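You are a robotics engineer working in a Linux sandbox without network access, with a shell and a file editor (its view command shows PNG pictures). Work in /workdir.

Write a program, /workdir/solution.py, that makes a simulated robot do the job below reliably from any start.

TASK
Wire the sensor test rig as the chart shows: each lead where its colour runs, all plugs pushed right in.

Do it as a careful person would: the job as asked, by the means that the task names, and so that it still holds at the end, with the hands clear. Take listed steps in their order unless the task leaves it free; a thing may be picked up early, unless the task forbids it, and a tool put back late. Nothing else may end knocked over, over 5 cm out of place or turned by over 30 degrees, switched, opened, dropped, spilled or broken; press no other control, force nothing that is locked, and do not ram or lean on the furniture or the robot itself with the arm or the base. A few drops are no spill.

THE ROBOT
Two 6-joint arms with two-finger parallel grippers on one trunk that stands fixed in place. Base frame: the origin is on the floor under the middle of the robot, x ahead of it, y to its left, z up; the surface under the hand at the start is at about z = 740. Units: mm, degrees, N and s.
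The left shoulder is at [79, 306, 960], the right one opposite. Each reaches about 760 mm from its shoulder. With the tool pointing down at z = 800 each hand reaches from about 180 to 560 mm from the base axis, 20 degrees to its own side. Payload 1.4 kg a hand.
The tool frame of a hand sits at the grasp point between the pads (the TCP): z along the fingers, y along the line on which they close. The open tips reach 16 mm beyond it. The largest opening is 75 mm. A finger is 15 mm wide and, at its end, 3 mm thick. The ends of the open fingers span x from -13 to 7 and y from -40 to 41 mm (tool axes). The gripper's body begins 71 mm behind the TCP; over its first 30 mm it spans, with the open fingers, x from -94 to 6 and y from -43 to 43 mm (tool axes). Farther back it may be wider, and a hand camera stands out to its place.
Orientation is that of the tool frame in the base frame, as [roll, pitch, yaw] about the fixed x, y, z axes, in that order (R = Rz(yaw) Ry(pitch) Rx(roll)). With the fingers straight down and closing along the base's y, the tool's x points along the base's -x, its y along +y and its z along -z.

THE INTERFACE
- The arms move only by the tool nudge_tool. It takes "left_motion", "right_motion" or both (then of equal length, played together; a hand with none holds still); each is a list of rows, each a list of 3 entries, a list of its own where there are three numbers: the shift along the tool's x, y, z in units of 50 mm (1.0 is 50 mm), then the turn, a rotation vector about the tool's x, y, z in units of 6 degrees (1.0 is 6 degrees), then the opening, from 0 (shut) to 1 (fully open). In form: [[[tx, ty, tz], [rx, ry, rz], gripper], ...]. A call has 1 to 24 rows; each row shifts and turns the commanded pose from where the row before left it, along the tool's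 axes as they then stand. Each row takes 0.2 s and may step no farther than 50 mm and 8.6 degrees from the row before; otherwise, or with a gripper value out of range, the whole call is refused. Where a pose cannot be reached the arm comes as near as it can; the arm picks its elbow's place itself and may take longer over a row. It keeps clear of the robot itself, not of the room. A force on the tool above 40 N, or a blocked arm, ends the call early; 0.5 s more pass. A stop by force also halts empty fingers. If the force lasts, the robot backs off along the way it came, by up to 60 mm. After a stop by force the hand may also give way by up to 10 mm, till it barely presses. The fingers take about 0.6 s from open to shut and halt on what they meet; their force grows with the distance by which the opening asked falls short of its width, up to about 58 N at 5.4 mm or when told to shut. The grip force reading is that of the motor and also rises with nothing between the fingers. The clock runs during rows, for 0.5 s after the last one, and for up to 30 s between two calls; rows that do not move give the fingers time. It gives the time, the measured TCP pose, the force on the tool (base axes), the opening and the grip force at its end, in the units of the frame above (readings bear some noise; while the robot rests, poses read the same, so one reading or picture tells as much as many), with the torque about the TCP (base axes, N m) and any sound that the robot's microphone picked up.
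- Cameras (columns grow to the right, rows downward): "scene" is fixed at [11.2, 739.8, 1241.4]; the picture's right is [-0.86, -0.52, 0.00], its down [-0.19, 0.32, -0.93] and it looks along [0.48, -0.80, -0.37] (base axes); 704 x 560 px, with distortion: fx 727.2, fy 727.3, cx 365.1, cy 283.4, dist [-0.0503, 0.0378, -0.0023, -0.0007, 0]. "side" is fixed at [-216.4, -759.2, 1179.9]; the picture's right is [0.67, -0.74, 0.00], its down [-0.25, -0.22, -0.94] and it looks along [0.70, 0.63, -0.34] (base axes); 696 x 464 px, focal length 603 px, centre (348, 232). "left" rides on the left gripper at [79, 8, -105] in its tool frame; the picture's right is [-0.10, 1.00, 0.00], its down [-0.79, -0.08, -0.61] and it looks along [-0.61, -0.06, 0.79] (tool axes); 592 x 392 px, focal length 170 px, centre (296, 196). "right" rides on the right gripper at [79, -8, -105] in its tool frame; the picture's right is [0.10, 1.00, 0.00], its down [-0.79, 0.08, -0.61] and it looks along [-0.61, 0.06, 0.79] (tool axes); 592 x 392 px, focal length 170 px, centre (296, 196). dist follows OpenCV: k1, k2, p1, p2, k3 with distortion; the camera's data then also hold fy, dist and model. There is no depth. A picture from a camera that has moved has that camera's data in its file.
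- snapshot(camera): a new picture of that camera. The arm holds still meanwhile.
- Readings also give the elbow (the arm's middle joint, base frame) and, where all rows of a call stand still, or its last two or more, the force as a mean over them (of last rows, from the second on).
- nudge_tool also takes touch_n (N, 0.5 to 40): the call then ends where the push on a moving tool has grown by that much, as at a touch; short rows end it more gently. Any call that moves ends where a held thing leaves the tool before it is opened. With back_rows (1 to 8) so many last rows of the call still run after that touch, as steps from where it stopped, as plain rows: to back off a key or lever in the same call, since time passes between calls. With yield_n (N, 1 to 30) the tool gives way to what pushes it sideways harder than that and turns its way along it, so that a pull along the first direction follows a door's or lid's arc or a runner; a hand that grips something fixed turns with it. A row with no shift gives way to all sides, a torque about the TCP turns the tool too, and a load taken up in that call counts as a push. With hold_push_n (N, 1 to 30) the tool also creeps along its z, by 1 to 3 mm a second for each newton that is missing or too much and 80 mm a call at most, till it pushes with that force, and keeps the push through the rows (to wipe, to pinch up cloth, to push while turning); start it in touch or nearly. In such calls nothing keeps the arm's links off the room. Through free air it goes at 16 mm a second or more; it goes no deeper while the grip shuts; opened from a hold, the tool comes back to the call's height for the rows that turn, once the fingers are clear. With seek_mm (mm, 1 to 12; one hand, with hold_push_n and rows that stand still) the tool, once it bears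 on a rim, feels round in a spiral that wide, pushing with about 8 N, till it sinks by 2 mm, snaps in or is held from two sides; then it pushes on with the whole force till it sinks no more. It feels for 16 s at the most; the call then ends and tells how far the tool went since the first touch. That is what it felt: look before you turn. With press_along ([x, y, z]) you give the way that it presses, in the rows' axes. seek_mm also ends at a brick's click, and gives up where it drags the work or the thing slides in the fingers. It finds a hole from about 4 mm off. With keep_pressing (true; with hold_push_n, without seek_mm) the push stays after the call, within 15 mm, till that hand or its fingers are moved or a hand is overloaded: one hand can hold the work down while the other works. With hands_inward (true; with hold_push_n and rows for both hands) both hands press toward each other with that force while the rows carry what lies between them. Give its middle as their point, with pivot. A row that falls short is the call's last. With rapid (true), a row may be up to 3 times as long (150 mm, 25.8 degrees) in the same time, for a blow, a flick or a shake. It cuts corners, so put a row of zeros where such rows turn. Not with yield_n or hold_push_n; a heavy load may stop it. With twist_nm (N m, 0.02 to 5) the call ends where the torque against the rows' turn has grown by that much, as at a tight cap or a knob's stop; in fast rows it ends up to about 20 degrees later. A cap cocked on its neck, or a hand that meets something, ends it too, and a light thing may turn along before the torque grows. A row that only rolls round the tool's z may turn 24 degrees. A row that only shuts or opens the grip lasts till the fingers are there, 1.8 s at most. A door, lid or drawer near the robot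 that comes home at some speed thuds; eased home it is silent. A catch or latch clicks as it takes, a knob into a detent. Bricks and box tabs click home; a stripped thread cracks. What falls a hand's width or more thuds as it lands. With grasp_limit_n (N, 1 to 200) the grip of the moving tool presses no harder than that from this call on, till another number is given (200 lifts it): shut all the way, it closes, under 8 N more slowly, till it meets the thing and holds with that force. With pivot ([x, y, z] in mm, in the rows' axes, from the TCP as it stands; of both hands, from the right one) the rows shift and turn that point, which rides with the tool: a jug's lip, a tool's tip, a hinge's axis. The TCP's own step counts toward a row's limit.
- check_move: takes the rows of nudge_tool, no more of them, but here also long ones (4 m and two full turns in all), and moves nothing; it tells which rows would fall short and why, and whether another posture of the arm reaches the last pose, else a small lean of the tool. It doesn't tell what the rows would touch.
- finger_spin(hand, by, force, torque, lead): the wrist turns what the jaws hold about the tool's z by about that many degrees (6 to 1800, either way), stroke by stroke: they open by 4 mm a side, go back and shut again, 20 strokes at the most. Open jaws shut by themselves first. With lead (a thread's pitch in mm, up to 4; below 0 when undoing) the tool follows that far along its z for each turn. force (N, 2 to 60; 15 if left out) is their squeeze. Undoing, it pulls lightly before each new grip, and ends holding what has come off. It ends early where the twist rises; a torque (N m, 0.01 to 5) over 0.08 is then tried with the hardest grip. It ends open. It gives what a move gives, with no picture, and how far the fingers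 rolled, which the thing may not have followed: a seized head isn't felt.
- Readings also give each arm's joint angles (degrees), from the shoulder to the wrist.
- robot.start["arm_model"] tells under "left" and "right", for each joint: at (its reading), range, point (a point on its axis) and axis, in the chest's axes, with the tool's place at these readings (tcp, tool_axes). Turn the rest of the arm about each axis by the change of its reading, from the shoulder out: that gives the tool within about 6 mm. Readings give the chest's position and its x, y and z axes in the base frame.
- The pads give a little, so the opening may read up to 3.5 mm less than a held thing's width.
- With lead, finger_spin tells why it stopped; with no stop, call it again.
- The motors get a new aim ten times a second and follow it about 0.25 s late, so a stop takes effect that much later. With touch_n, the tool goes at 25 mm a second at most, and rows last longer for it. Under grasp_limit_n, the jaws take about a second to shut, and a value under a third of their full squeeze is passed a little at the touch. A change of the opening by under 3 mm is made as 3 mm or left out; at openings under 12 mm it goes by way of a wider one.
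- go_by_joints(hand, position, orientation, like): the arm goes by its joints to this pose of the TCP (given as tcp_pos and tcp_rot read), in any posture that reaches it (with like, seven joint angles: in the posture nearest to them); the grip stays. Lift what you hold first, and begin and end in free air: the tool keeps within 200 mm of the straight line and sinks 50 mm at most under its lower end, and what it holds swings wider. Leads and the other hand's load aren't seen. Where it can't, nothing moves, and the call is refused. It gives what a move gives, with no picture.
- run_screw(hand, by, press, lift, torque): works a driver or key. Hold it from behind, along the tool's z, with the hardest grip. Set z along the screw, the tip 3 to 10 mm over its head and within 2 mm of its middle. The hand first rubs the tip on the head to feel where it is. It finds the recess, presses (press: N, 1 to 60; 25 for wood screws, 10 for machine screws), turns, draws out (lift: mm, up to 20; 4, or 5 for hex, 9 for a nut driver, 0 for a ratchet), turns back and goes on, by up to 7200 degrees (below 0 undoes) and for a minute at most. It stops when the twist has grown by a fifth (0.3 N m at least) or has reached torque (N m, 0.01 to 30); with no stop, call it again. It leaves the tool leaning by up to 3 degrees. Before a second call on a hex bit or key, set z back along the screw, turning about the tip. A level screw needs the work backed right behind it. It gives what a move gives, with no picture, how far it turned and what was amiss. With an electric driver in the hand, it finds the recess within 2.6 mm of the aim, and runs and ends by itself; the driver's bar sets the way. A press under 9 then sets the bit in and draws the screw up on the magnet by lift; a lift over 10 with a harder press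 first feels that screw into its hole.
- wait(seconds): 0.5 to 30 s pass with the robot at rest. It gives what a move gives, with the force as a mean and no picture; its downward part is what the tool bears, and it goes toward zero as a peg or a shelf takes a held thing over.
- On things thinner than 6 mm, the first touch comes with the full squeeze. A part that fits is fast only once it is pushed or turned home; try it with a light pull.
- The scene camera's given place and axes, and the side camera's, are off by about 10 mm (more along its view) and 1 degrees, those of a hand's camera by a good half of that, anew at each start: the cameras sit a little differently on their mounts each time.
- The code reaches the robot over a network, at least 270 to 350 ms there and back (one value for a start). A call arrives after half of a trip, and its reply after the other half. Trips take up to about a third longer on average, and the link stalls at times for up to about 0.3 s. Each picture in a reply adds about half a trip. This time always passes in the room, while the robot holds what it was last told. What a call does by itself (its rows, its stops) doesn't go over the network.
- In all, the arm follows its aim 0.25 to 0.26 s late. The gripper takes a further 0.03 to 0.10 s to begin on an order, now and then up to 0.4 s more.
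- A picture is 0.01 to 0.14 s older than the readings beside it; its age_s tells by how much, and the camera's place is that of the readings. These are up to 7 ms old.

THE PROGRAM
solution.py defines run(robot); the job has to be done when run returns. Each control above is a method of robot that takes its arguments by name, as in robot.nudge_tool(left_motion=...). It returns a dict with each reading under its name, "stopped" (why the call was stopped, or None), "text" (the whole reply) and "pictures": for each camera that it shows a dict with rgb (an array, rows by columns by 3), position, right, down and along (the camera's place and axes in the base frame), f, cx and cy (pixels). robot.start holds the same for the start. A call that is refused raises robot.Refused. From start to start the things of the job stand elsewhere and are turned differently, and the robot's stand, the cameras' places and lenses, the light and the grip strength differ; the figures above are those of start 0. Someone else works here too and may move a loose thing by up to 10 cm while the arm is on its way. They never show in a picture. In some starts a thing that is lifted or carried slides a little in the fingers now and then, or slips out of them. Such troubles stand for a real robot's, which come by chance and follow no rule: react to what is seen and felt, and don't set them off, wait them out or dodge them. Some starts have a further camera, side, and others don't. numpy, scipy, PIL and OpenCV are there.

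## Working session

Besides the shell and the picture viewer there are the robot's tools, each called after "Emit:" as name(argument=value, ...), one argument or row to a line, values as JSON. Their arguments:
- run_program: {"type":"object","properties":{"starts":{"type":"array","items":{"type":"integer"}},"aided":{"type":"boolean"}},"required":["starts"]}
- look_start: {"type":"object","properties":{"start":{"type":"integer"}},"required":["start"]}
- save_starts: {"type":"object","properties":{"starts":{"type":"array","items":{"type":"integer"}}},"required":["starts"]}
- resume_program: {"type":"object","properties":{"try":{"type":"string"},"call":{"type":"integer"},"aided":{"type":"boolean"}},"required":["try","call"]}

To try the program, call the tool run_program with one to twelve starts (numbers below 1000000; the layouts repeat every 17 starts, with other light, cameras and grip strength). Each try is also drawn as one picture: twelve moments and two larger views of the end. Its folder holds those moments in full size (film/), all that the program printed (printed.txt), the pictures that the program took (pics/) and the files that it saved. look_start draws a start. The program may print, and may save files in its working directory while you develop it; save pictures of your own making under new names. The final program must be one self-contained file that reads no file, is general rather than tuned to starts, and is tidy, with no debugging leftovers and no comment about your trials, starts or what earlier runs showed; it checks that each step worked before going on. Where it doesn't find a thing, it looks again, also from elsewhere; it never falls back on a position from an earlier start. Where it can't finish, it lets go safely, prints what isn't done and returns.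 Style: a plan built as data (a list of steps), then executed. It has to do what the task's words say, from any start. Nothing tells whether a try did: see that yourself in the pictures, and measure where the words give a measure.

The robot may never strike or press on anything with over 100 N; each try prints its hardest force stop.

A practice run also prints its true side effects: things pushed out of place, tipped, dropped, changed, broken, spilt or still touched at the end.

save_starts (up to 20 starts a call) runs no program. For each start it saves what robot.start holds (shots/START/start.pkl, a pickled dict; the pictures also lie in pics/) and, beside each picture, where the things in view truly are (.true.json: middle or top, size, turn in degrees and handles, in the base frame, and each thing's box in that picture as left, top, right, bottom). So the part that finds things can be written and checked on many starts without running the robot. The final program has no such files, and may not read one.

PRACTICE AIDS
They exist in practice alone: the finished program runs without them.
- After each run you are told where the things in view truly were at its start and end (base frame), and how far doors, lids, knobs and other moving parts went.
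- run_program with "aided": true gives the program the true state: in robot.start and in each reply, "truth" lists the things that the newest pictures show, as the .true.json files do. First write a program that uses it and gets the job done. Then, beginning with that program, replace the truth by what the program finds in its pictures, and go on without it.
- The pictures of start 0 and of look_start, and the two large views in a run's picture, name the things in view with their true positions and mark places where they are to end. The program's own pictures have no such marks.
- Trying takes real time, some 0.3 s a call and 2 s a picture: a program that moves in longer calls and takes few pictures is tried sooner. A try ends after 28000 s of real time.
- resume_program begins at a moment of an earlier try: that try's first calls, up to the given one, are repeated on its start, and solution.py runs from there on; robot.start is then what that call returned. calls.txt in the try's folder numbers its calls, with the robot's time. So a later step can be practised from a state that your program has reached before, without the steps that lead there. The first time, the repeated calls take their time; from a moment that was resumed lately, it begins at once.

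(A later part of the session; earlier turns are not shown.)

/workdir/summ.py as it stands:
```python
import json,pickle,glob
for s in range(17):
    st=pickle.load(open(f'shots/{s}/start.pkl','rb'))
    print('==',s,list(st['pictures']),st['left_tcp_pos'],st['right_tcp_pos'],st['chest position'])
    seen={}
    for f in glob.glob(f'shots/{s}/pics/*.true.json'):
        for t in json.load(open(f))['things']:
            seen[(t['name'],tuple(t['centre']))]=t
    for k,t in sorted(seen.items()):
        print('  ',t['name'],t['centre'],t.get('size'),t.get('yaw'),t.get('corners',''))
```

Emit:
run_program(
  starts=[2,3,5,7,11,14],
  aided=true,
)

```text
start 2: the program ran to its end; ended at 811 s after 458 calls; force stops 0; side effects: none; picture: runs/018_start2/film.png
truly, at the start (base frame, mm): red test lead middle [332.0, 345.0, 754.0]; red test plug middle [477.0, 365.0, 757.0], turned 90.0 degrees; red test plug middle [477.0, 325.0, 757.0], turned 90.0 degrees; black test lead middle [332.0, 265.0, 754.0]; black test plug middle [477.0, 285.0, 757.0], turned 90.0 degrees; black test plug middle [477.0, 245.0, 757.0], turned 90.0 degrees; yellow test lead middle [333.0, -285.0, 754.0]; yellow test plug middle [478.0, -265.0, 757.0], turned 90.0 degrees; yellow test plug middle [478.0, -305.0, 757.0], turned 90.0 degrees; blue test lead middle [332.0, -365.0, 754.0]; blue test plug middle [478.0, -345.0, 757.0], turned 90.0 degrees; blue test plug middle [478.0, -385.0, 757.0], turned 90.0 degrees; sensor cradle middle [460.0, -155.0, 800.0], turned -90.0 degrees; current meter middle [460.0, -10.0, 793.0], turned -90.0 degrees; grey parts board middle [365.0, -10.0, 768.0], turned -90.0 degrees; bench supply middle [460.0, 135.0, 793.0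], turned -90.0 degrees
truly, at the end (base frame, mm): red test lead middle [265.0, -5.0, 766.0]; red test plug middle [399.0, 10.0, 783.0], turned 90.0 degrees; red test plug middle [397.0, 59.0, 783.0], turned 109.0 degrees; black test lead middle [290.0, -38.0, 766.0]; black test plug middle [399.0, -155.0, 783.0], turned 90.0 degrees; black test plug middle [383.0, 98.0, 785.0], turned 96.0 degrees; yellow test lead middle [263.0, -61.0, 764.0]; yellow test plug middle [399.0, -115.0, 783.0], turned 90.0 degrees; yellow test plug middle [399.0, -30.0, 783.0], turned 90.0 degrees; blue test lead middle [288.0, -72.0, 762.0]; blue test plug middle [399.0, -195.0, 783.0], turned 90.0 degrees; blue test plug middle [360.0, 92.0, 757.0], turned 135.0 degrees; sensor cradle middle [462.0, -155.0, 800.0], turned -90.0 degrees; bench supply middle [444.0, 117.0, 793.0], turned -72.0 degrees
not done: the blue plug isn't in supply WAKE

start 3: the program ran to its end; ended at 698 s after 408 calls; force stops 0; side effects: none; picture: runs/018_start3/film.png
truly, at the start (base frame, mm): red test lead middle [382.0, 395.0, 754.0]; red test plug middle [527.0, 415.0, 757.0], turned 90.0 degrees; red test plug middle [527.0, 375.0, 757.0], turned 90.0 degrees; black test lead middle [382.0, 315.0, 754.0]; black test plug middle [527.0, 335.0, 757.0], turned 90.0 degrees; black test plug middle [527.0, 295.0, 757.0], turned 90.0 degrees; yellow test lead middle [383.0, -235.0, 754.0]; yellow test plug middle [528.0, -215.0, 757.0], turned 90.0 degrees; yellow test plug middle [528.0, -255.0, 757.0], turned 90.0 degrees; blue test lead middle [382.0, -315.0, 754.0]; blue test plug middle [528.0, -295.0, 757.0], turned 90.0 degrees; blue test plug middle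 [528.0, -335.0, 757.0], turned 90.0 degrees; bench supply middle [510.0, 185.0, 793.0], turned -90.0 degrees
truly, at the end (base frame, mm): red test lead middle [301.0, 107.0, 762.0]; red test plug middle [436.0, 155.0, 783.0], turned 85.0 degrees; red test plug middle [450.0, 60.0, 783.0], turned 90.0 degrees; black test lead middle [350.0, 47.0, 763.0]; black test plug middle [450.0, -104.0, 783.0], turned 89.0 degrees; black test plug middle [441.0, 194.0, 783.0], turned 85.0 degrees; yellow test lead middle [313.0, -30.0, 762.0]; yellow test plug middle [450.0, -64.0, 783.0], turned 90.0 degrees; yellow test plug middle [450.0, 20.0, 783.0], turned 90.0 degrees; blue test lead middle [373.0, 48.0, 773.0]; blue test plug middle [449.0, -143.0, 783.0], turned 89.0 degrees; blue test plug middle [444.0, 234.0, 783.0], turned 86.0 degrees; bench supply middle [503.0, 189.0, 793.0], turned -95.0 degrees; sensor cradle middle [512.0, -104.0, 800.0], turned -90.0 degrees

start 5: the program ran to its end; ended at 738 s after 413 calls; force stops 0; side effects: none; picture: runs/018_start5/film.png
truly, at the start (base frame, mm): red test lead middle [275.0, 331.0, 754.0]; red test plug middle [420.0, 353.0, 757.0], turned 91.0 degrees; red test plug middle [421.0, 313.0, 757.0], turned 91.0 degrees; black test lead middle [277.0, 251.0, 754.0]; black test plug middle [421.0, 273.0, 757.0], turned 91.0 degrees; black test plug middle [422.0, 233.0, 757.0], turned 91.0 degrees; yellow test lead middle [286.0, -299.0, 754.0]; yellow test plug middle [431.0, -277.0, 757.0], turned 91.0 degrees; yellow test plug middle [432.0, -317.0, 757.0], turned 91.0 degrees; blue test lead middle [288.0, -379.0, 754.0]; blue test plug middle [432.0, -357.0, 757.0], turned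 91.0 degrees; blue test plug middle [433.0, -397.0, 757.0], turned 91.0 degrees; sensor cradle middle [412.0, -167.0, 800.0], turned -89.0 degrees; bench supply middle [407.0, 123.0, 793.0], turned -89.0 degrees; current meter middle [409.0, -22.0, 793.0], turned -89.0 degrees; grey parts board middle [314.0, -24.0, 768.0], turned -89.0 degrees
truly, at the end (base frame, mm): red test lead middle [213.0, 55.0, 764.0]; red test plug middle [349.0, -3.0, 783.0], turned 91.0 degrees; red test plug middle [347.0, 82.0, 783.0], turned 91.0 degrees; black test lead middle [248.0, -26.0, 763.0]; black test plug middle [352.0, -168.0, 783.0], turned 91.0 degrees; black test plug middle [346.0, 121.0, 783.0], turned 92.0 degrees; yellow test lead middle [204.0, -149.0, 761.0]; yellow test plug middle [351.0, -128.0, 783.0], turned 91.0 degrees; yellow test plug middle [339.0, -169.0, 798.0], turned 91.0 degrees; blue test lead middle [265.0, -40.0, 773.0]; blue test plug middle [353.0, -208.0, 783.0], turned 91.0 degrees; blue test plug middle [329.0, 158.0, 764.0], turned 138.0 degrees; sensor cradle middle [414.0, -167.0, 800.0], turned -89.0 degrees; bench supply middle [409.0, 123.0, 793.0], turned -89.0 degrees
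not sure that the black plug is right in cradle 0V
not done: the yellow plug isn't in meter OUT
not done: the blue plug isn't in supply WAKE

start 7: the program ran to its end; ended at 423 s after 255 calls; force stops 4, the hardest at 46 N; side effects: none; picture: runs/018_start7/film.png
truly, at the start (base frame, mm): red test lead middle [282.0, 195.0, 754.0]; red test plug middle [427.0, 215.0, 757.0], turned 90.0 degrees; red test plug middle [427.0, 175.0, 757.0], turned 90.0 degrees; black test lead middle [282.0, 115.0, 754.0]; black test plug middle [427.0, 135.0, 757.0], turned 90.0 degrees; black test plug middle [427.0, 95.0, 757.0], turned 90.0 degrees; yellow test lead middle [283.0, -435.0, 754.0]; yellow test plug middle [428.0, -415.0, 757.0], turned 90.0 degrees; yellow test plug middle [428.0, -455.0, 757.0], turned 90.0 degrees; blue test lead middle [282.0, -515.0, 754.0]; blue test plug middle [428.0, -495.0, 757.0], turned 90.0 degrees; blue test plug middle [428.0, -535.0, 757.0], turned 90.0 degrees; sensor cradle middle [410.0, -305.0, 800.0], turned -90.0 degrees; bench supply middle [410.0, -15.0, 793.0], turned -90.0 degrees; current meter middle [410.0, -160.0, 793.0], turned -90.0 degrees; grey parts board middle [315.0, -160.0, 768.0], turned -90.0 degrees
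truly, at the end (base frame, mm): red test lead middle [283.0, 195.0, 754.0]; red test plug middle [427.0, 215.0, 757.0], turned 90.0 degrees; red test plug middle [428.0, 175.0, 757.0], turned 90.0 degrees; black test lead middle [248.0, -159.0, 762.0]; black test plug middle [349.0, -304.0, 783.0], turned 89.0 degrees; black test plug middle [349.0, -15.0, 783.0], turned 91.0 degrees; yellow test lead middle [200.0, -373.0, 754.0]; yellow test plug middle [331.0, -388.0, 760.0], turned 97.0 degrees; yellow test plug middle [339.0, -412.0, 757.0], turned 86.0 degrees; blue test lead middle [283.0, -515.0, 753.0]; blue test plug middle [428.0, -495.0, 757.0], turned 90.0 degrees; blue test plug middle [428.0, -535.0, 757.0], turned 90.0 degrees; sensor cradle middle [412.0, -305.0, 800.0], turned -90.0 degrees; current meter middle [411.0, -160.0, 793.0], turned -90.0 degrees; grey parts board middle [316.0, -160.0, 768.0], turned -90.0 degrees
not done: the yellow plug isn't in cradle +3V
not done: the yellow plug isn't in meter OUT
not done: the blue plug isn't in cradle WAKE
not done: the blue plug isn't in supply WAKE
not done: the red plug isn't in supply +3V
not done: the red plug isn't in meter IN

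start 11: the program ran to its end; ended at 1432 s after 661 calls; force stops 2, the hardest at 43 N; side effects: none; picture: runs/018_start11/film.png
truly, at the start (base frame, mm): red test lead middle [336.0, 310.0, 754.0]; red test plug middle [481.0, 328.0, 757.0], turned 89.0 degrees; red test plug middle [481.0, 288.0, 757.0], turned 89.0 degrees; black test lead middle [335.0, 230.0, 754.0]; black test plug middle [480.0, 248.0, 757.0], turned 89.0 degrees; black test plug middle [480.0, 208.0, 757.0], turned 89.0 degrees; yellow test lead middle [330.0, -321.0, 754.0]; yellow test plug middle [475.0, -302.0, 757.0], turned 89.0 degrees; yellow test plug middle [475.0, -342.0, 757.0], turned 89.0 degrees; blue test lead middle [329.0, -401.0, 754.0]; blue test plug middle [475.0, -382.0, 757.0], turned 89.0 degrees; blue test plug middle [474.0, -422.0, 757.0], turned 89.0 degrees; sensor cradle middle [459.0, -192.0, 800.0], turned -91.0 degrees; current meter middle [460.0, -47.0, 793.0], turned -91.0 degrees; grey parts board middle [365.0, -46.0, 768.0], turned -91.0 degrees; bench supply middle [462.0, 98.0, 793.0], turned -91.0 degrees
truly, at the end (base frame, mm): red test lead middle [271.0, 50.0, 764.0]; red test plug middle [400.0, -26.0, 782.0], turned 89.0 degrees; red test plug middle [401.0, 58.0, 782.0], turned 90.0 degrees; black test lead middle [244.0, 23.0, 761.0]; black test plug middle [293.0, -127.0, 782.0], turned 66.0 degrees; black test plug middle [401.0, 98.0, 782.0], turned 90.0 degrees; yellow test lead middle [189.0, -92.0, 757.0]; yellow test plug middle [322.0, -68.0, 768.0], turned 102.0 degrees; yellow test plug middle [308.0, -90.0, 782.0], turned 66.0 degrees; blue test lead middle [256.0, -204.0, 772.0];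 blue test plug middle [363.0, -297.0, 757.0], turned 90.0 degrees; blue test plug middle [233.0, -139.0, 759.0], turned 98.0 degrees; sensor cradle middle [350.0, -153.0, 799.0], turned -114.0 degrees; bench supply middle [463.0, 98.0, 793.0], turned -90.0 degrees; grey parts board middle [366.0, -46.0, 768.0], turned -91.0 degrees; current meter middle [462.0, -46.0, 793.0], turned -91.0 degrees
not sure that the yellow plug is right in cradle +3V
not done: the yellow plug isn't in meter OUT
not done: the blue plug isn't in cradle WAKE
not done: the blue plug isn't in supply WAKE

start 14: the program ran to its end; ended at 611 s after 338 calls; force stops 0; side effects: none; picture: runs/018_start14/film.png
truly, at the start (base frame, mm): red test lead middle [338.0, 202.0, 754.0]; red test plug middle [482.0, 222.0, 757.0], turned 90.0 degrees; red test plug middle [482.0, 181.0, 757.0], turned 90.0 degrees; black test lead middle [337.0, 122.0, 754.0]; black test plug middle [482.0, 142.0, 757.0], turned 90.0 degrees; black test plug middle [482.0, 101.0, 757.0], turned 90.0 degrees; yellow test lead middle [337.0, -428.0, 754.0]; yellow test plug middle [482.0, -408.0, 757.0], turned 90.0 degrees; yellow test plug middle [482.0, -449.0, 757.0], turned 90.0 degrees; blue test lead middle [337.0, -508.0, 754.0]; blue test plug middle [482.0, -488.0, 757.0], turned 90.0 degrees; blue test plug middle [482.0, -529.0, 757.0], turned 90.0 degrees; sensor cradle middle [465.0, -298.0, 800.0], turned -90.0 degrees; current meter middle [465.0, -153.0, 793.0], turned -90.0 degrees; bench supply middle [465.0, -8.0, 793.0], turned -90.0 degrees; grey parts board middle [370.0, -153.0, 768.0], turned -90.0 degrees
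truly, at the end (base frame, mm): red test lead middle [268.0, -75.0, 766.0]; red test plug middle [404.0, -133.0, 783.0], turned 90.0 degrees; red test plug middle [404.0, -49.0, 783.0], turned 90.0 degrees; black test lead middle [302.0, -152.0, 764.0]; black test plug middle [404.0, -298.0, 783.0], turned 89.0 degrees; black test plug middle [404.0, -9.0, 783.0], turned 91.0 degrees; yellow test lead middle [267.0, -223.0, 764.0]; yellow test plug middle [404.0, -258.0, 783.0], turned 90.0 degrees; yellow test plug middle [404.0, -174.0, 783.0], turned 90.0 degrees; blue test lead middle [310.0, -153.0, 774.0]; blue test plug middle [403.0, -338.0, 783.0], turned 90.0 degrees; blue test plug middle [404.0, 31.0, 783.0], turned -126.0 degrees; sensor cradle middle [466.0, -298.0, 800.0], turned -90.0 degrees; grey parts board middle [371.0, -153.0, 768.0], turned -90.0 degrees; current meter middle [467.0, -154.0, 793.0], turned -90.0 degrees
```

```bash
cd /workdir/dev; ls; cat build.sh; wc -l core3.py plugs.py job.py prog.py; ls ../runs | tail -20
```

```text
arm1.py
ba1.py
blk.py
build.sh
c1.py
c2.py
c3.py
c4.py
c5.py
c6.py
c7.py
c8.py
c9.py
cord.pkl
cordtest.py
core1.py
core2.py
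core3.py
core3_v2.py
devhook.py
devlog.py
devtest.py
exp1.py
exp2.py
exp3.py
face.npy
feas.py
fin1.py
fit1.py
fits.pkl
fits2.pkl
flip.py
fr1.py
gap.py
gap2.py
held.py
job.py
job_v1.py
job_v2.py
k1.py
keep.pkl
kin.py
lagfit.py
lib0.py
m1.txt
mkresume.py
mock.py
plugs.py
plugs_v1.py
prog.py
prog_011.py
prog_014.py
prog_015.py
prog_017.py
prog_018.py
r1.py
r2.py
reach2.py
res1.txt
rp.py
show.py
summ.py
t1.py
t2.py
tab.py
tblack.py
trk.py
vis0.py
#!/bin/sh
cd /workdir/dev; cat core3.py plugs.py job.py > prog.py; cat prog.py devlog.py devhook.py > ../solution.py; python3 -m py_compile ../solution.py
   499 core3.py
   133 plugs.py
   668 job.py
  1300 prog.py
  2600 total
014_start48
014_start49
016_start1
016_start2
016_start3
016_start4
016_start5
016_start8
017_start2
017_start3
017_start4
017_start5
017_start7
017_start8
018_start11
018_start14
018_start2
018_start3
018_start5
018_start7
```

```bash
cd /workdir/dev; cat job.py
```

```text
OUT_OF_REACH = "out of reach"


class Trouble(Exception):
    """A step did not go as it should."""


def at(x, y, z, tilt):
    """A hand's pose with the fingers closing along y and leaning ahead by the tilt."""
    return frame((x, y, z), turn(Y, 180 - tilt))


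def shifted(T, x=0.0, y=0.0, z=0.0):
    return frame((x, y, z)) @ T


def circle(degrees):
    return turn(Z, degrees)[:2, 0]


def grip(tilt):
    """The hand's pose in a plug's frame; a steeper hand stands farther back, to keep off the box."""
    return at(np.interp(tilt, (15, 21, 26, 31, 37), (-9, -17, -13, -10.5, -9)), 0, 10.3, tilt)


def by_cord(hand):
    """Whether a hand holds its plug by the cord behind it."""
    return inverse(hand.held)[0, 3] < -30


def body_room(pose):
    """How far the camera of a hand at this pose (base frame) keeps off the arms' roots and their plate."""
    x, y, z = apply(pose, (79, 0, -105))
    return min(np.hypot(max(x - 165, 0), max(z - 837, 0)) - 28, np.hypot(x - 79, abs(y) - 306) - 84)


BODY = [block((-94, -43, -101), (6, 43, -71)), block((-94, -55, -150), (6, 55, -101))]


def hull_points(hulls, fractions):
    return np.concatenate([(t * hull[:, None] + (1 - t) * hull[None]).reshape(-1, 3) for hull in hulls for t in fractions])


def hand_points(hand, opening):
    hulls = finger_hulls(opening)[:4] + BODY + [hand.mount[:3, 3] + block((-20,) * 3, (20,) * 3)]
    if hand.held is not None:
        hulls.append(apply(hand.held, block((-24, -6.5, -6.5), (PIN_TIP, 6.5, 6.5))))
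    return hull_points(hulls, (0.17, 0.33, 0.5))


class Arms:
    """Moves the hands in the rig's frame and keeps the estimate up to date from their pictures."""
    OPEN, LANE_X, LANE_Z = 29, -125, 85

    def __init__(self, robot):
        self.robot, self.rig = robot, Estimate()
        self.hands = {name: Hand(name, robot.start) for name in SIDE}
        self.seated, self.out, self.heard, self.knocks = {}, None, "", 0

    def send(self, hand, aims=(), step=30, still=0):
        """Commands the aims (base frame) one after another; gives the reason if the arm didn't follow."""
        rows = []
        for aim in aims:
            move = inverse(hand.aim) @ aim
            shift, spin = move[:3, 3], rotvec(move[:3, :3])
            n = int(max(1, np.ceil(np.linalg.norm(shift) / step), np.ceil(np.degrees(np.linalg.norm(spin)) / 7)))
            rows += [(rot(-spin * k / n) @ shift / n / 50, np.degrees(spin) / n / 6) for k in range(n)]
            hand.aim = aim
        rows += [(np.zeros(3), np.zeros(3))] * still
        rows = [[shift.tolist(), spin.tolist(), min(1.0, hand.opening / 75)] for shift, spin in rows]
        for k in range(0, len(rows), 24):
            try:
                reply = self.robot.nudge_tool(**{hand.name + "_motion": rows[k:k + 24]})
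            except self.robot.Refused as refusal:
                reason = str(refusal)
            else:
                self.heard += str(reply.get("heard") or "")
                for each in self.hands.values():
                    each.read(reply)
                reason = reply["stopped"] or (OUT_OF_REACH in reply["text"] and OUT_OF_REACH)
            if reason:
                hand.aim, hand.heading, hand.jolted = hand.read_pose, np.zeros(6), True
                return reason

    def send_joints(self, hand, angles, step):
        return self.send(hand, [hand.chain.forward(q)[0] for q in angles], step)

    def set_opening(self, hand, opening):
        hand.opening = opening
        self.send(hand, still=2)

    def go(self, hand, *goals, step=30):
        """Moves through the goals, leading each joint by its sag and friction."""
        q, angles = hand.link, []
        lag = hand.command() - q
        for goal in goals:
            want = self.rig.joints(hand, goal, q)[0]
            heading = np.where(np.abs(want - q) > 0.02, np.sign(want - q), hand.heading)
            lag = lag + (heading - hand.heading) / 2 * hand.SLACK
            angles += [q + lag, want + lag] if np.abs(want - q).max() < 12 else [want + lag]
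            q, hand.heading = want, heading
        reason = self.send_joints(hand, angles, step)
        if reason:
            self.knocks += reason != OUT_OF_REACH
            raise Trouble(f"the {hand.name} hand didn't get there: {reason}")

    def settle(self, hand, goal, tolerance, tries):
        for _ in range(tries):
            miss = np.abs(difference(goal, self.rig.pose(hand)))
            if (miss[:3] < tolerance).all() and np.degrees(miss[3:]).max() < 1.2:
                break
            self.go(hand, goal, step=10)

    def strain(self, hand, *poses):
        """How awkward the worst pose is: the elbow nearly straight, or the camera near the robot's own body."""
        worst = 0
        for pose in poses:
            q, miss = self.rig.joints(hand, pose, hand.EASY)
            room = body_room(hand.chain.forward(q)[0])
            if miss > 0.5 or q[2] < 30 or room < 0 or np.minimum(q - hand.chain.low, hand.chain.high - q).min() < 4:
                return np.inf
            worst = max(worst, 0.8 * max(0, 68 - q[2]) + 1.5 * max(0, 52 - q[2]) + 5 * max(0, 7 - room))
        return worst

    def solids(self):
        boxes = [(self.rig.box(name), (-50, -box["half"], 0), (50, box["half"], BOX_TOP))
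                 for name, box in BOXES.items()]
        sensor = (self.rig.box("cradle"), (-35, -35, BOX_TOP), (35, 35, BOX_TOP + 14))
        plugs = [(self.rig.socket(*socket), (-40, -7, -7), (0, 7, 7)) for socket in self.seated]
        rail = (np.eye(4), (51, -222, 0), (66, 222, 45))
        return boxes + plugs + [sensor, rail]

    def clearance(self, points):
        chart = (np.eye(4), (110, -260, -20), (250, 260, 300))
        gaps = []
        for pose, low, high in self.solids() + [chart]:
            local = apply(inverse(pose), points)
            gaps.append(np.linalg.norm(local - np.clip(local, low, high), axis=1).min())
        return min(gaps)

    def travel(self, hand, goal):
        """Goes to the goal by the shortest way that is clear, with the other hand parked."""
        if self.out is not hand:
            self.park()
        self.out = hand
        hand.regain()
        here, points = self.rig.pose(hand), hand_points(hand, max(hand.opening, hand.width))
        ends = [self.clearance(apply(T, points)) for T in (here, goal)]

        def raised(T, z=150):
            return shifted(T, z=max(0, z - T[2, 3]))

        def lane(T):
            return shifted(raised(T, self.LANE_Z), x=min(0, self.LANE_X - T[0, 3]))

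        def clear(way):
            for A, B in zip([here] + way, way + [goal]):
                move = difference(B, A)
                for t in np.linspace(0, 1, 3 + int(apart(A, B) / 15))[1:-1]:
                    T = frame(A[:3, 3] + t * move[:3], rot(t * move[3:]) @ A[:3, :3])
                    need = min(22, ends[0] - 1 + 0.1 * apart(T, here), ends[1] - 1 + 0.1 * apart(T, goal))
                    low = T[2, 3] < 60 and min(apart(T, here), apart(T, goal)) > 45
                    if low or self.clearance(apply(T, points)) < need:
                        return False
            return True

        ways = [[], [raised(here, self.LANE_Z)], [lane(here)], [lane(here), lane(goal)], [raised(here)],
                [raised(here), raised(goal)]]
        if hand.held is not None and apart(here, goal) > 90:
            ways = ways[2:]
        self.go(hand, *next(filter(clear, ways), ways[-1]), goal, step=40 if hand.held is None else 25)

    def park(self):
        """Takes the working hand up and out to its own side."""
        hand = self.out
        if hand is not None:
            hand.regain()
            here = self.rig.pose(hand)
            if here[2, 3] < 145:
                self.go(hand, shifted(here, x=np.clip(-100 - here[0, 3], -20, 20), z=160 - here[2, 3]), step=40)
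            if self.send(hand, [hand.rest], step=45):
                self.send(hand, [shifted(hand.aim, x=40), hand.rest], step=45)
            self.out = None

    def look(self, hand):
        """Takes a picture with the hand's camera and corrects the estimate by it."""
        return self.learn(hand, self.robot.snapshot(camera=hand.name)["pictures"][hand.name])

    def learn(self, hand, data):
        picture = Picture(data, self.rig.pose(hand) @ hand.mount)
        picture.cover(finger_hulls(hand.width), 2, hand.mount)
        picture.fingers = picture.blocked.copy()
        if hand.held is not None:
            picture.cover([apply(hand.held, block((-50, -8, -12), (PIN_TIP, 8, 8)))], 2, hand.mount)
        picture.cover([apply(self.rig.socket(*socket), block((-38, -6.5, -6.5), (0, 6.5, 6.5)))
                       for socket in self.seated], 1)
        picture.whiten()
        picture.located = self.rig.update(hand, picture)
        picture.blocked = picture.fingers.copy()
        picture.cover([apply(pose, block(low, high)) for pose, low, high in self.solids()], 1)
        return picture

    def look_at(self, place):
        """A picture of a place on the board from above, or None where no hand gets there."""
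        side = place[1] + self.rig.x[1]
        for hand in sorted(self.hands.values(), key=lambda hand: -SIDE[hand.name] * side - 100 * (hand is self.out)):
            points = hand_points(hand, self.OPEN)
            for (back, height), aside in itertools.product(((45, 85), (60, 135), (110, 135)), (0, 40, 90)):
                pose = at(place[0] - back, place[1] + aside * SIDE[hand.name], height, 20)
                if self.clearance(apply(pose, points)) > 20 and self.strain(hand, pose) < 35:
                    hand.opening = self.OPEN
                    if hand is not self.out or apart(pose, self.rig.pose(hand)) > 15:
                        with contextlib.suppress(Trouble):
                            self.travel(hand, pose)
                    return self.look(hand)


class Handling(Arms):
    """Finds loose plugs, picks them up and lays them down."""

    def __init__(self, robot):
        super().__init__(robot)
        self.lying = {colour: [] for colour in LEADS}

    def find(self, colour):
        """A loose plug of that colour: looks where one was last seen, then all over the board."""
        loose = 1 if any(seat.colour == colour for seat in self.seated.values()) else 2
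        known = sorted((pose[:2, 3] for pose in self.lying[colour]), key=lambda place: abs(place[1]))
        sweep = [(x, y) for y in (330, 170, 0, -170, -330) for x in (-40 if abs(y) > 250 else -70, -130)]
        near = known[0][1] if known else self.rig.pose(self.out)[1, 3] if self.out else 0
        sweep.sort(key=lambda place: abs(place[1] - near))
        for place in known + sweep:
            picture = self.look_at(place)
            plugs = lying_plugs(picture, colour)[:loose] if picture else []
            if plugs:
                plugs.sort(key=lambda plug: abs(plug[1][1, 3]) + 1000 * (plug[0] < 0.48))
                self.lying[colour] = [pose for _, pose in plugs]
                return self.lying[colour][0]
        raise Trouble(f"no loose {colour} plug is to be seen")

    def grasp(self, hand, plug, hold):
        """Cost and pose for taking a lying plug with that hold, leaning where that gives room or reach."""
        points, best = hand_points(hand, self.OPEN), (np.inf, None)
        for roll in (0, -8, 8, -15, 15):
            for skew in (0, -10, 10, -20, 20):
                cost = 2 * abs(roll) + 3 * abs(skew)
                pose = plug @ frame((0, 0, 0.15 * abs(roll)), turn(Z, skew) @ turn(X, roll)) @ hold
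                poses = pose, shifted(pose, z=25)
                if cost < best[0] and min(self.clearance(apply(T, points)) for T in poses) > 9:
                    best = min(best, (cost + self.strain(hand, *poses), pose), key=first)
                    break
        return best

    def best_roll(self, hand, socket, hold):
        """Cost and angle of the roll about the round pin with which the arm serves the socket best."""
        best, points = (np.inf, 0), hull_points(finger_hulls(12)[2:4] + BODY, np.linspace(0.04, 0.5, 13))
        for roll in np.array([0, 6, 12, 24, 35]) * -SIDE[hand.name]:
            if 0.4 * abs(roll) < best[0]:
                poses = [self.rig.socket(*socket) @ frame((x, 0, 0), turn(X, roll)) @ hold for x in (-42, -14)]
                room = self.clearance(apply(poses[1], points))
                cost = 0.4 * abs(roll) + 5 * max(0, 6 - room) + 40 * max(0, 3 - room) + self.strain(hand, *poses)
                best = min(best, (cost, roll), key=first)
        return best

    def choose(self, plug, socket):
        """Hand and hold for taking the plug, and whether that hold serves the socket."""
        direct = (110, None, None)
        for tilt, hand in itertools.product(TILTS, self.hands.values()):
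            cost = abs(tilt - TILT) + 4 * (hand is not self.out)
            if cost < direct[0]:
                cost += self.grasp(hand, plug, grip(tilt))[0]
            if cost < direct[0]:
                direct = min(direct, (cost + self.best_roll(hand, socket, grip(tilt))[0], hand, grip(tilt)), key=first)
        if direct[1] is not None:
            return direct[1], direct[2], True
        ways = [(tilt, turn(Z, flip)) for flip in (0, 180) for tilt in (21, 10, 0, -20)]
        on_plug = [frame((0, 0, 0), flip) @ grip(tilt) for tilt, flip in ways]
        on_cord = [frame((x, 0, 0), flip) @ at(0, 0, 10.3, tilt) for x in (-40, -55) for tilt, flip in ways]
        for hold in on_plug + on_cord:
            cost, hand = min(((self.grasp(hand, plug, hold)[0], hand) for hand in self.hands.values()), key=first)
            if cost < np.inf:
                return hand, hold, False
        raise Trouble("no hand gets at the plug")

    def look_closely(self, hand, colour, plug, hold):
        """The plug's pose as this hand sees it; steps aside, out of its own shadow, till two sightings agree."""
        pose, points, sightings = self.grasp(hand, plug, hold)[1], hand_points(hand, self.OPEN), [(0, plug)]
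        for k, shift in enumerate(((-4, 0, 31), (-35, 0, 60), (-30, 35, 60), (-30, -35, 60))):
            stand = shifted(pose, *(plug[:3, :3] @ shift))
            if k == 0 or (self.clearance(apply(stand, points)) > 15 and self.strain(hand, stand) < np.inf):
                self.travel(hand, stand)
                picture = self.look(hand)
                for quality, seen in lying_plugs(picture, colour):
                    if apart(seen, plug) < 25:
                        agreed = any(apart(seen, T) < 7 and seen[:3, 0] @ T[:3, 0] > 0.9 for _, T in sightings)
                        if agreed and picture.located and quality > 0.48:
                            return seen
                        sightings.append((quality if picture.located else quality / 2, seen))
        if len(sightings) == 1:
            raise Trouble(f"the {colour} plug isn't where it was")
        return max(sightings, key=first)[1]

    def pick(self, hand, colour, plug, hold):
        hand.opening = self.OPEN
< truncated lines 307-360 >
... self.cord_room(picture), inverse(hand.held), self.rig.pose(hand), []
        for x, y, yaw in np.mgrid[-200:-75:10, -300:301:12, -60:61:15].reshape(3, -1).T:
            plug = frame((x, y, 6.5), turn(Z, yaw))
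            crowded = np.maximum(0, (10, 26, 24, 12) - room(apply(plug, np.outer((-35, -12, 0, 22), X)))).sum()
            stretched = sum(max(0, np.linalg.norm(plug[:3, 3] - anchor) - 360) for anchor in anchors)
            cramped = max(0, 12 - body_room(shifted(plug @ grip(21), *self.rig.x[:3])))
            aside = 0.8 * abs(yaw) + 0.25 * abs(y - here[1, 3]) + 0.2 * abs(x + 135)
            spots.append((6 * crowded + stretched + 15 * cramped + aside, plug))
        points, fitting = hand_points(hand, self.OPEN), []
        for _, plug in sorted(spots, key=first)[:1200]:
            if self.clearance(apply(plug @ hold, points)) > 14 and self.strain(hand, plug @ hold) < 30:
                fitting.append(plug)
                if len(fitting) > 60 or any(self.strain(each, plug @ way) < 20 for each, way in takers):
                    return plug if len(fitting) <= 60 else fitting[0]
        if not fitting:
            raise Trouble("there is no place to lay the plug")
        return fitting[0]

    def lay_down(self, hand, colour, socket):
        middle = -self.rig.x[1]
        side = np.clip(self.rig.socket(*socket)[1, 3], *sorted((middle, middle + 300 * SIDE[hand.name])))
        self.travel(hand, at(-135, np.clip(side, -200, 200), 140, 12))
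        self.check_hold(hand)
        plug = self.free_spot(hand, colour, socket, self.look(hand))
        pose = plug @ inverse(hand.held)
        self.travel(hand, shifted(pose, z=30))
        self.lying[colour].append(plug)
        self.check_hold(hand)
        self.look(hand)
        self.go(hand, shifted(pose, z=4), step=10)
        self.settle(hand, shifted(pose, z=0.5), (8, 8, 1.5), tries=2)
        self.let_go(hand)

    def let_go(self, hand):
        away = (self.rig.pose(hand) @ hand.held)[:3, :3] @ (-4, 0, 45)
        self.set_opening(hand, 24)
        hand.held = None
        self.go(hand, shifted(self.rig.pose(hand), *away), step=12)


class Seat:
    """Puts the plug in a hand into one socket."""
    PLACES = np.mgrid[-6:6.1:0.5, -9:9.1:0.5].reshape(2, -1).T
    PUSHES = ((21, 0), (22, 2), (25, 3.5))
    LEAD = 192

    def __init__(self, arms, hand, colour, socket):
        self.arms, self.rig, self.hand, self.colour, self.socket = arms, arms.rig, hand, colour, socket
        self.hold = inverse(hand.held)
        self.roll = arms.best_roll(hand, socket, self.hold)[1]
        self.lag, self.offset = np.zeros(6), np.zeros(2)
        self.home, self.checked, self.retaken = False, False, 0
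        self.odds = (1 + ((self.PLACES / (1.3, 2.0)) ** 2).sum(1)) ** -1.5

    def tip(self):
        """The pin's tip in the socket's frame: x is how deep it is in."""
        return apply(inverse(self.rig.socket(*self.socket)) @ self.rig.pose(self.hand) @ self.hand.held, PIN_TIP * X)

    def pose(self, depth, aside=(0, 0), lean=(0, 0)):
        """The hand's pose with the pin's tip at that depth."""
        tip = nudge(np.r_[depth, self.offset + aside, 0, lean])
        return self.rig.socket(*self.socket) @ tip @ frame(-PIN_TIP * X, turn(X, self.roll)) @ self.hold

    def joints(self, *place):
        return self.rig.joints(self.hand, self.pose(*place))[0]

    def approach(self, depth):
        """Brings the pin to a depth after a run-up, so that each joint arrives moving the way it goes on."""
        hand, goal = self.hand, self.joints(depth)
        way = np.sign(self.joints(depth + 10) - goal)
        self.lag = self.lag + (way - hand.heading) / 2 * hand.SLACK
        back = self.joints(min(depth, -4) - 7) - 1.2 * way
        self.arms.send_joints(hand, [back + (goal - back) * t + self.lag for t in (0, 0, 0.35, 0.65, 0.87, 1)], 25)
        hand.link, hand.heading = hand.q - way * hand.PLAY, way
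        self.lag = self.lag + 0.7 * (self.joints(depth if depth < 0 else self.tip()[0]) - hand.link)

    def bend(self):
        """How far each joint gives (degrees) for each newton of a straight push on the pin."""
        T, points, axes = self.hand.chain.forward(self.hand.q)
        plug = T @ self.hand.held
        return np.degrees(np.cross(axes, apply(plug, PIN_TIP * X) - points) @ plug[:3, 0] / 1000 / Hand.STIFFNESS)

    def press(self, course):
        """Runs through rows of force and place, with each joint's aim leading by what it gives."""
        bend = self.bend()
        return self.arms.send_joints(self.hand, [self.joints(*place) + self.lag + force * bend
                                                 for force, *place in course], 45)

    def line_up(self):
        """Brings the pin before the socket, looking from above it and again from close by."""
        arms, hand = self.arms, self.hand
        for _ in range(3):
            above = self.pose(-22, (0, 42))
            arms.travel(hand, above)
            arms.check_hold(hand)
            if arms.look(hand).located and apart(above, self.pose(-22, (0, 42))) < 8:
                hand.regain()
                arms.go(hand, self.pose(-12), step=15)
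                self.lag = hand.command() - hand.link
                self.approach(-6)
                if arms.look(hand).located and np.linalg.norm(self.tip() + 6 * X) < 12:
                    return self.approach(-6)
        raise Trouble("the socket isn't to be seen")

    def feel(self):
        """Rubs the pin on the socket in a small spiral and then leans on it; gives how deep it got."""
        spiral = [(3, 4, (2 + 0.4 * k) * circle(60 * k) * (1, 0.7)) for k in range(12)]
        self.press([(2, 3)] + spiral + [(force, 7) for force in (4, 6, 9, 9)])
        return self.tip()[0]

    def push_home(self, pushes):
        """Pushes and eases off, straight or rocking the plug, till it snaps in."""
        hand, depth, self.arms.heard = self.hand, self.tip()[0] + 3, ""
        for peak, rock in pushes:
            # The arm counts as blocked where its aim leads too far, so only the last push may ask for that.
            while (peak, rock) != self.PUSHES[-1] and \
                    apart(hand.chain.forward(hand.q + peak * self.bend())[0], hand.read_pose) > self.LEAD:
                peak -= 0.5
            held = [(peak, depth, (0, 0), rock * circle(45 * k)) for k in range(9 if rock else 3)]
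            stopped = self.press([(force, depth) for force in np.arange(9, peak - 1, 4)] + held
                                 + [(force, depth) for force in (*np.arange(peak - 5, 0, -5), 0)])
            self.rig.loosen(self.socket[0])
            self.home = "snap" in self.arms.heard
            if stopped or self.home:
                break
            self.offset = 0.4 * self.offset + 0.6 * self.tip()[1:]

    def peck(self):
        """Tries the likeliest places for the hole, one after another; tells whether the pin is in it."""
        depths = []
        for k in range(7):
            self.arms.check_hold(self.hand)
            self.offset = self.PLACES[self.odds.argmax()]
            self.approach(1)
            touched, depth = self.tip()[1:], self.feel()
            inside = depth > min(depths, default=3.5) + 3
            if inside or k % 3 == 0:
                self.push_home(self.PUSHES[:1])
            if inside or self.home:
                return True
            self.odds *= 1 - 0.85 * np.exp(-((self.PLACES - touched) ** 2).sum(1) / 8)
            depths.append(depth)
            if self.hand.jolted:
                break
            self.press([(0, 0), (0, -8), (0, -8)])
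        return False

    def insert(self):
        """Tells whether the pin is in the socket; if not, the hand ends above it with the plug."""
        for _ in range(2):
            self.line_up()
            if self.peck():
                return True
            self.arms.go(self.hand, self.pose(-12), step=8)
            if self.tip()[0] > 0:
                return True
            self.arms.go(self.hand, self.pose(-15, (0, 42)), step=12)
        return False

    def standing_out(self, picture):
        """How far the plug stands out of the socket beyond home (mm); infinite where none is seen."""
        socket = self.rig.socket(*self.socket)
        home = socket @ frame((HOME - PIN_TIP, 0, 0), turn(X, self.roll))
        picture.blocked = picture.fingers.copy()
        picture.cover([apply(socket, prism(0, 0, RING_R + 1))], 1)
        outline = Outline(picture, likeness(picture, self.colour), home[:3, 3])
        pose = outline.climb(home @ frame(-3 * X), [(1, 0, 0, 0, 0, 0), (0, 0.3, 0, 0, 0, 0)], (3, 1, 0.5))[1]
        gap = -(inverse(home) @ pose)[0, 3]
        return gap if outline.quality(pose) > 0.11 and -4 < gap < 14 else np.inf

    def push_again(self):
        """Takes a plug that sticks in the socket afresh, with the hand leaning well back, and pushes it home."""
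        arms, hand = self.arms, self.hand
        stuck = self.rig.socket(*self.socket) @ frame((8 - PIN_TIP, 0, 0), turn(X, self.roll))
        self.hold = min((grip(tilt) for tilt in (37, 31, 26)), key=lambda hold: arms.strain(hand, stuck @ hold))
        hand.opening, self.offset, self.retaken = 24, np.zeros(2), self.retaken + 1
        above = turn(X, self.roll)[1:, 2] * 30
        arms.travel(hand, self.pose(6, above))
        gap = self.standing_out(arms.look(hand))
        depth = HOME - (6 if gap == np.inf else np.clip(gap + 1, 4, 10))
        arms.settle(hand, self.pose(depth - 2, above / 2), 2.5, tries=2)
        arms.settle(hand, self.pose(depth), 1.5, tries=4)
        arms.set_opening(hand, 0)
        if not 9.5 < hand.width < 15:
            del arms.seated[self.socket]
            raise Trouble(f"the {self.colour} plug has dropped out of its socket")
        hand.held, self.lag = inverse(self.hold), hand.command() - hand.link
        self.push_home(self.PUSHES)
        arms.let_go(hand)


class Job(Handling):
    """The steps of the plan."""
    ATTEMPTS, KNOCKS = 6, 4

    def survey(self):
        """Finds each camera's place on its hand, the rig and the leads."""
        for hand in self.hands.values():
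            hand.opening = self.OPEN
            self.send(hand, [hand.rest], step=45)
        for name in ("right", "left"):
            self.park()
            self.calibrate(self.hands[name])
            picture = self.look_at((0, 300 * SIDE[name]))
            for colour in LEADS if picture else ():
                self.lying[colour] += [pose for _, pose in lying_plugs(picture, colour)]

    def calibrate(self, hand):
        start, nominal = self.robot.start, hand.mount
        shots = [(Picture(start["pictures"][hand.name], None), start[hand.name + "_gripper_width"])]
        for x, y, z, tilt in ((310, 130, 930, 25), (330, 40, 920, 15), (300, 230, 940, 30), (380, 100, 930, 10)):
            self.send(hand, [at(x, y * SIDE[hand.name], z, tilt)], step=45)
            data = self.robot.snapshot(camera=hand.name)["pictures"][hand.name]
            shots.append((Picture(data, None), hand.width))
            hand.mount, quality = fit_mount(nominal, shots)
            if quality > 0.5 and self.learn(hand, data).located:
                self.out = hand
                return
        self.send(hand, [hand.rest], step=45)
        raise Trouble(f"the {hand.name} hand's camera doesn't find the rig")

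    def connect(self, colour, socket):
        """Puts a loose plug of that colour into the socket and pushes it home."""
        for _ in range(self.ATTEMPTS):
            seat = self.seated.get(socket)
            if seat and (seat.home or seat.retaken >= 2):
                return
            if self.knocks >= self.KNOCKS:
                raise Trouble("the hands keep running into things")
            plug = None if seat else self.find(colour)
            try:
                if seat:
                    seat.push_again()
                else:
                    self.fetch(colour, plug, socket)
            except Trouble as trouble:
                print("trying again:", trouble)
                self.recover(colour, socket)

    def fetch(self, colour, plug, socket):
        """Takes a lying plug into the socket, or else to where it can be taken better."""
        hand, hold, direct = self.choose(plug, socket)
        self.pick(hand, colour, plug, hold)
        seat = Seat(self, hand, colour, socket)
        if direct and seat.insert():
            self.seated[socket] = seat
            self.let_go(hand)
        else:
            self.lay_down(hand, colour, socket)

    def recover(self, colour, socket):
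        """Gets the working hand empty and into free air again."""
        hand = self.out
        for last in (False, False, True):
            try:
                if hand.held is None or last:
                    hand.held = None
                    self.set_opening(hand, self.OPEN)
                else:
                    self.check_hold(hand)
                here = self.rig.pose(hand)
                self.go(hand, shifted(here, z=max(5, 75 - here[2, 3])), step=15)
                if hand.held is not None:
                    self.lay_down(hand, colour, socket)
                return
            except Trouble as trouble:
                print("trying again:", trouble)

    def inspect(self, box):
        """Looks at a box's plugs from above; one that isn't seen to be right in no longer counts as home."""
        seats = [seat for socket, seat in self.seated.items() if socket[0] == box]
        for aside in (0, 60, -60):
            if not all(seat.checked for seat in seats):
                picture = self.look_at(apply(self.rig.box(box), (30, aside, 0)))
                for seat in seats if picture and picture.located else ():
                    seat.checked |= seat.standing_out(picture) < 2.5
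        for seat in seats:
            seat.home = seat.checked

    def report(self):
        for _, colour, socket in CONNECT:
            if socket not in self.seated:
                print(f"not done: the {colour} plug isn't in {' '.join(socket)}")
            elif not self.seated[socket].checked:
                print(f"not sure that the {colour} plug is right in {' '.join(socket)}")


LEADS = {
    "black": (("supply", "0V"), ("cradle", "0V")),
    "yellow": (("cradle", "+3V"), ("meter", "OUT")),
    "blue": (("cradle", "WAKE"), ("supply", "WAKE")),
    "red": (("supply", "+3V"), ("meter", "IN")),
}
CONNECT = [("connect", colour, socket) for colour, ends in LEADS.items() for socket in ends]
INSPECT = [("inspect", box) for box in BOXES]
# A step that finds its work done moves nothing, so the second round only mends what the first left open.
PLAN = [("survey",)] + 2 * (CONNECT + INSPECT) + [("park",)]


def run(robot):
    job = Job(robot)
    for name, *arguments in PLAN:
        try:
            getattr(job, name)(*arguments)
        except Trouble as trouble:
            print(f"{name} failed:", trouble)
            if name == "survey":
                break
    job.report()
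```

```bash
cd /workdir/dev; sed -n 300,365p job.py
```

```text
                        sightings.append((quality if picture.located else quality / 2, seen))
        if len(sightings) == 1:
            raise Trouble(f"the {colour} plug isn't where it was")
        return max(sightings, key=first)[1]

    def pick(self, hand, colour, plug, hold):
        hand.opening = self.OPEN
        plug = self.look_closely(hand, colour, plug, hold)
        pose = self.grasp(hand, plug, hold)[1]
        if pose is None:
            raise Trouble(f"the {hand.name} hand doesn't get at the {colour} plug")
        if apart(self.rig.pose(hand), shifted(pose, z=25)) > 18:
            self.travel(hand, shifted(pose, z=25))
        self.settle(hand, shifted(pose, z=14), 2.5, tries=2)
        self.go(hand, shifted(pose, z=2), step=8)
        self.settle(hand, pose, (2.0, 2.0, 1.2), tries=3)
        self.set_opening(hand, 0)
        hand.held = inverse(hold)
        self.check_hold(hand)
        hand.held[[0, 2], 3] = apply(inverse(self.rig.pose(hand)), plug[:3, 3])[[0, 2]]
        self.lying[colour] = [each for each in self.lying[colour] if apart(each, plug) > 25]
        if by_cord(hand):
            self.try_cord(hand, pose)
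        self.go(hand, shifted(pose, z=45), step=12)
        self.check_hold(hand)
        self.look(hand)

    def try_cord(self, hand, pose):
        """Makes sure that the fingers haven't caught a seated plug's cord too; else parts the two and lets go."""
        plugs = [apply(self.rig.socket(*socket), -38 * X) for socket in self.seated]
        offset = min((pose[:3, 3] - plug for plug in plugs), key=np.linalg.norm, default=100 * Y)
        if np.linalg.norm(offset) < 75:
            tug = shifted(pose, *(25 * unit(offset * (1, 1, 0)) + 35 * Z))
            self.go(hand, tug, step=8)
            if apart(self.rig.pose(hand), tug) > 16:
                self.go(hand, shifted(pose, y=28 * np.sign(offset[1]), z=5), step=8)
                self.let_go(hand)
                raise Trouble("the cord doesn't come freely")

    def check_hold(self, hand):
        if not (0.3 if by_cord(hand) else 9.5) < hand.width < 15:
            hand.held = None
            raise Trouble("the plug isn't between the fingers")

    def cord_room(self, picture):
        """A function that tells for points on the board how far off the nearest cord lies."""
        near, far, half = BOARD
        uv = picture.project(np.moveaxis(np.mgrid[near:far:2.0, -half:half:2.0, 2:3], 0, -1)[:, :, 0])
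        leads = np.max([likeness(picture, colour) for colour in LEADS], 0)
        cords = picture.sample(uv, cv2.morphologyEx(leads, cv2.MORPH_TOPHAT, np.ones((15, 15)))) > 0.3
        room = 2 * cv2.distanceTransform(cords.astype(np.uint8) ^ 1, cv2.DIST_L2, 3).clip(0, 100)
        room *= np.where(picture.shows(uv), 1, 0.4)
        return lambda points: cv2.remap(room, *((points[None, :, 1::-1] + (half, -near)) / 2).T.astype(np.float32),
                                        cv2.INTER_NEAREST, borderMode=cv2.BORDER_REPLICATE).ravel()

    def free_spot(self, hand, colour, socket, picture):
        """Where to lay the held plug so that it can be taken for the socket: off the cords, in reach."""
        takers = [(each, grip(tilt)) for each in self.hands.values() for tilt in TILTS
                  if self.best_roll(each, socket, grip(tilt))[0] < 60]
        anchors = [self.rig.socket(*each)[:3, 3] for each, seat in self.seated.items() if seat.colour == colour]
        room, hold, here, spots = self.cord_room(picture), inverse(hand.held), self.rig.pose(hand), []
        for x, y, yaw in np.mgrid[-200:-75:10, -300:301:12, -60:61:15].reshape(3, -1).T:
            plug = frame((x, y, 6.5), turn(Z, yaw))
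            crowded = np.maximum(0, (10, 26, 24, 12) - room(apply(plug, np.outer((-35, -12, 0, 22), X)))).sum()
            stretched = sum(max(0, np.linalg.norm(plug[:3, 3] - anchor) - 360) for anchor in anchors)
            cramped = max(0, 12 - body_room(shifted(plug @ grip(21), *self.rig.x[:3])))
```

```bash
cd /workdir/dev; cat summ.py; python3 summ.py 018 7 2>&1 | cut -c1-200 | head -70
```

```text
import sys,glob,re,pickle,numpy as np
for d in sorted(glob.glob('../runs/%s_*'%sys.argv[1]),key=lambda p:int(p.split('start')[-1])):
    if len(sys.argv)>2 and d.split('start')[-1] not in sys.argv[2:]: continue
    try: N=open(d+'/notes.txt').read().split('\n')
    except Exception as e: print(d,e);continue
    out=[];ev=[];gaps=[]
    for l in N:
        w=l.split()
        if len(w)<2: continue
        if w[1]=='CHOOSE': out.append('| %s%s%s'%(w[2][0].upper(),w[4],{'True':'','False':'relay','cord':'cord'}[w[5]]))
        elif w[1]=='FEEL': m=re.search(r'\[([-\d.]+) ',l);out.append('f%.0f'%float(m.group(1))+('r'+w[-1] if w[-1]!='0' else ''))
        elif w[1]=='press' and float(w[2])>21: out.append('p'+w[2])
        elif w[1]=='NOSNAP': out.append('NO')
        elif w[1]=='RETAKEN': out.append('RETAKEN')
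        elif w[1]=='DROPPED': out.append('DROP')
        elif 'test drop' in l or 'seek' == w[1].lower(): pass
        elif w[1]=='SPOT': out.append('LAY')
        elif w[1]=='SEATED': gaps.append(w[-1].replace('.0',''))
        elif w[1]=='SEEK': out.append('seek'+w[0])
        elif 'SLID' in l: ev.append(w[0]+' SLID'+l.split('true-held')[1].replace(' SLID',''))
        elif ' lost ' in l: out.append('lost'+w[0])
        elif re.search('TROUBLE|BIG|!!!|stopped|hook|Traceback|Error',l): ev.append(l.strip()[:150])
    print('==',d.split('start')[-1],'L%d'%(int(d.split('start')[-1])%17),' '.join(out),' gaps',' '.join(gaps))
    for e in ev[:7]: print('     ',e)
== 7 L7 | L21 DROP | R21 f10 | R26 DROP | R26 f11 | R21 DROP | R21cord LAY | R21 f14 NO | R21 DROP | R10cord LAY | R21 | R21 | R21 | R21  gaps inf 0.5 0.5
      #24 nudge_tool {} stopped: None | head pan, tilt: [-21.2, 65.6] heard: thud
      TROUBLE #24 trying again: the plug isn't between the fingers
      TROUBLE #68 trying again: the plug isn't between the fingers
      TROUBLE #111 trying again: the plug isn't between the fingers
      #129 SLID [-17.5 0.3 16.6] yaw 86.0 tilt 108
      #131 SLID [-16.7 0.7 16.4] yaw 87.0 tilt 101
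      #133 SLID [-13.6 0.7 15.5] yaw 132.0 tilt 110
```

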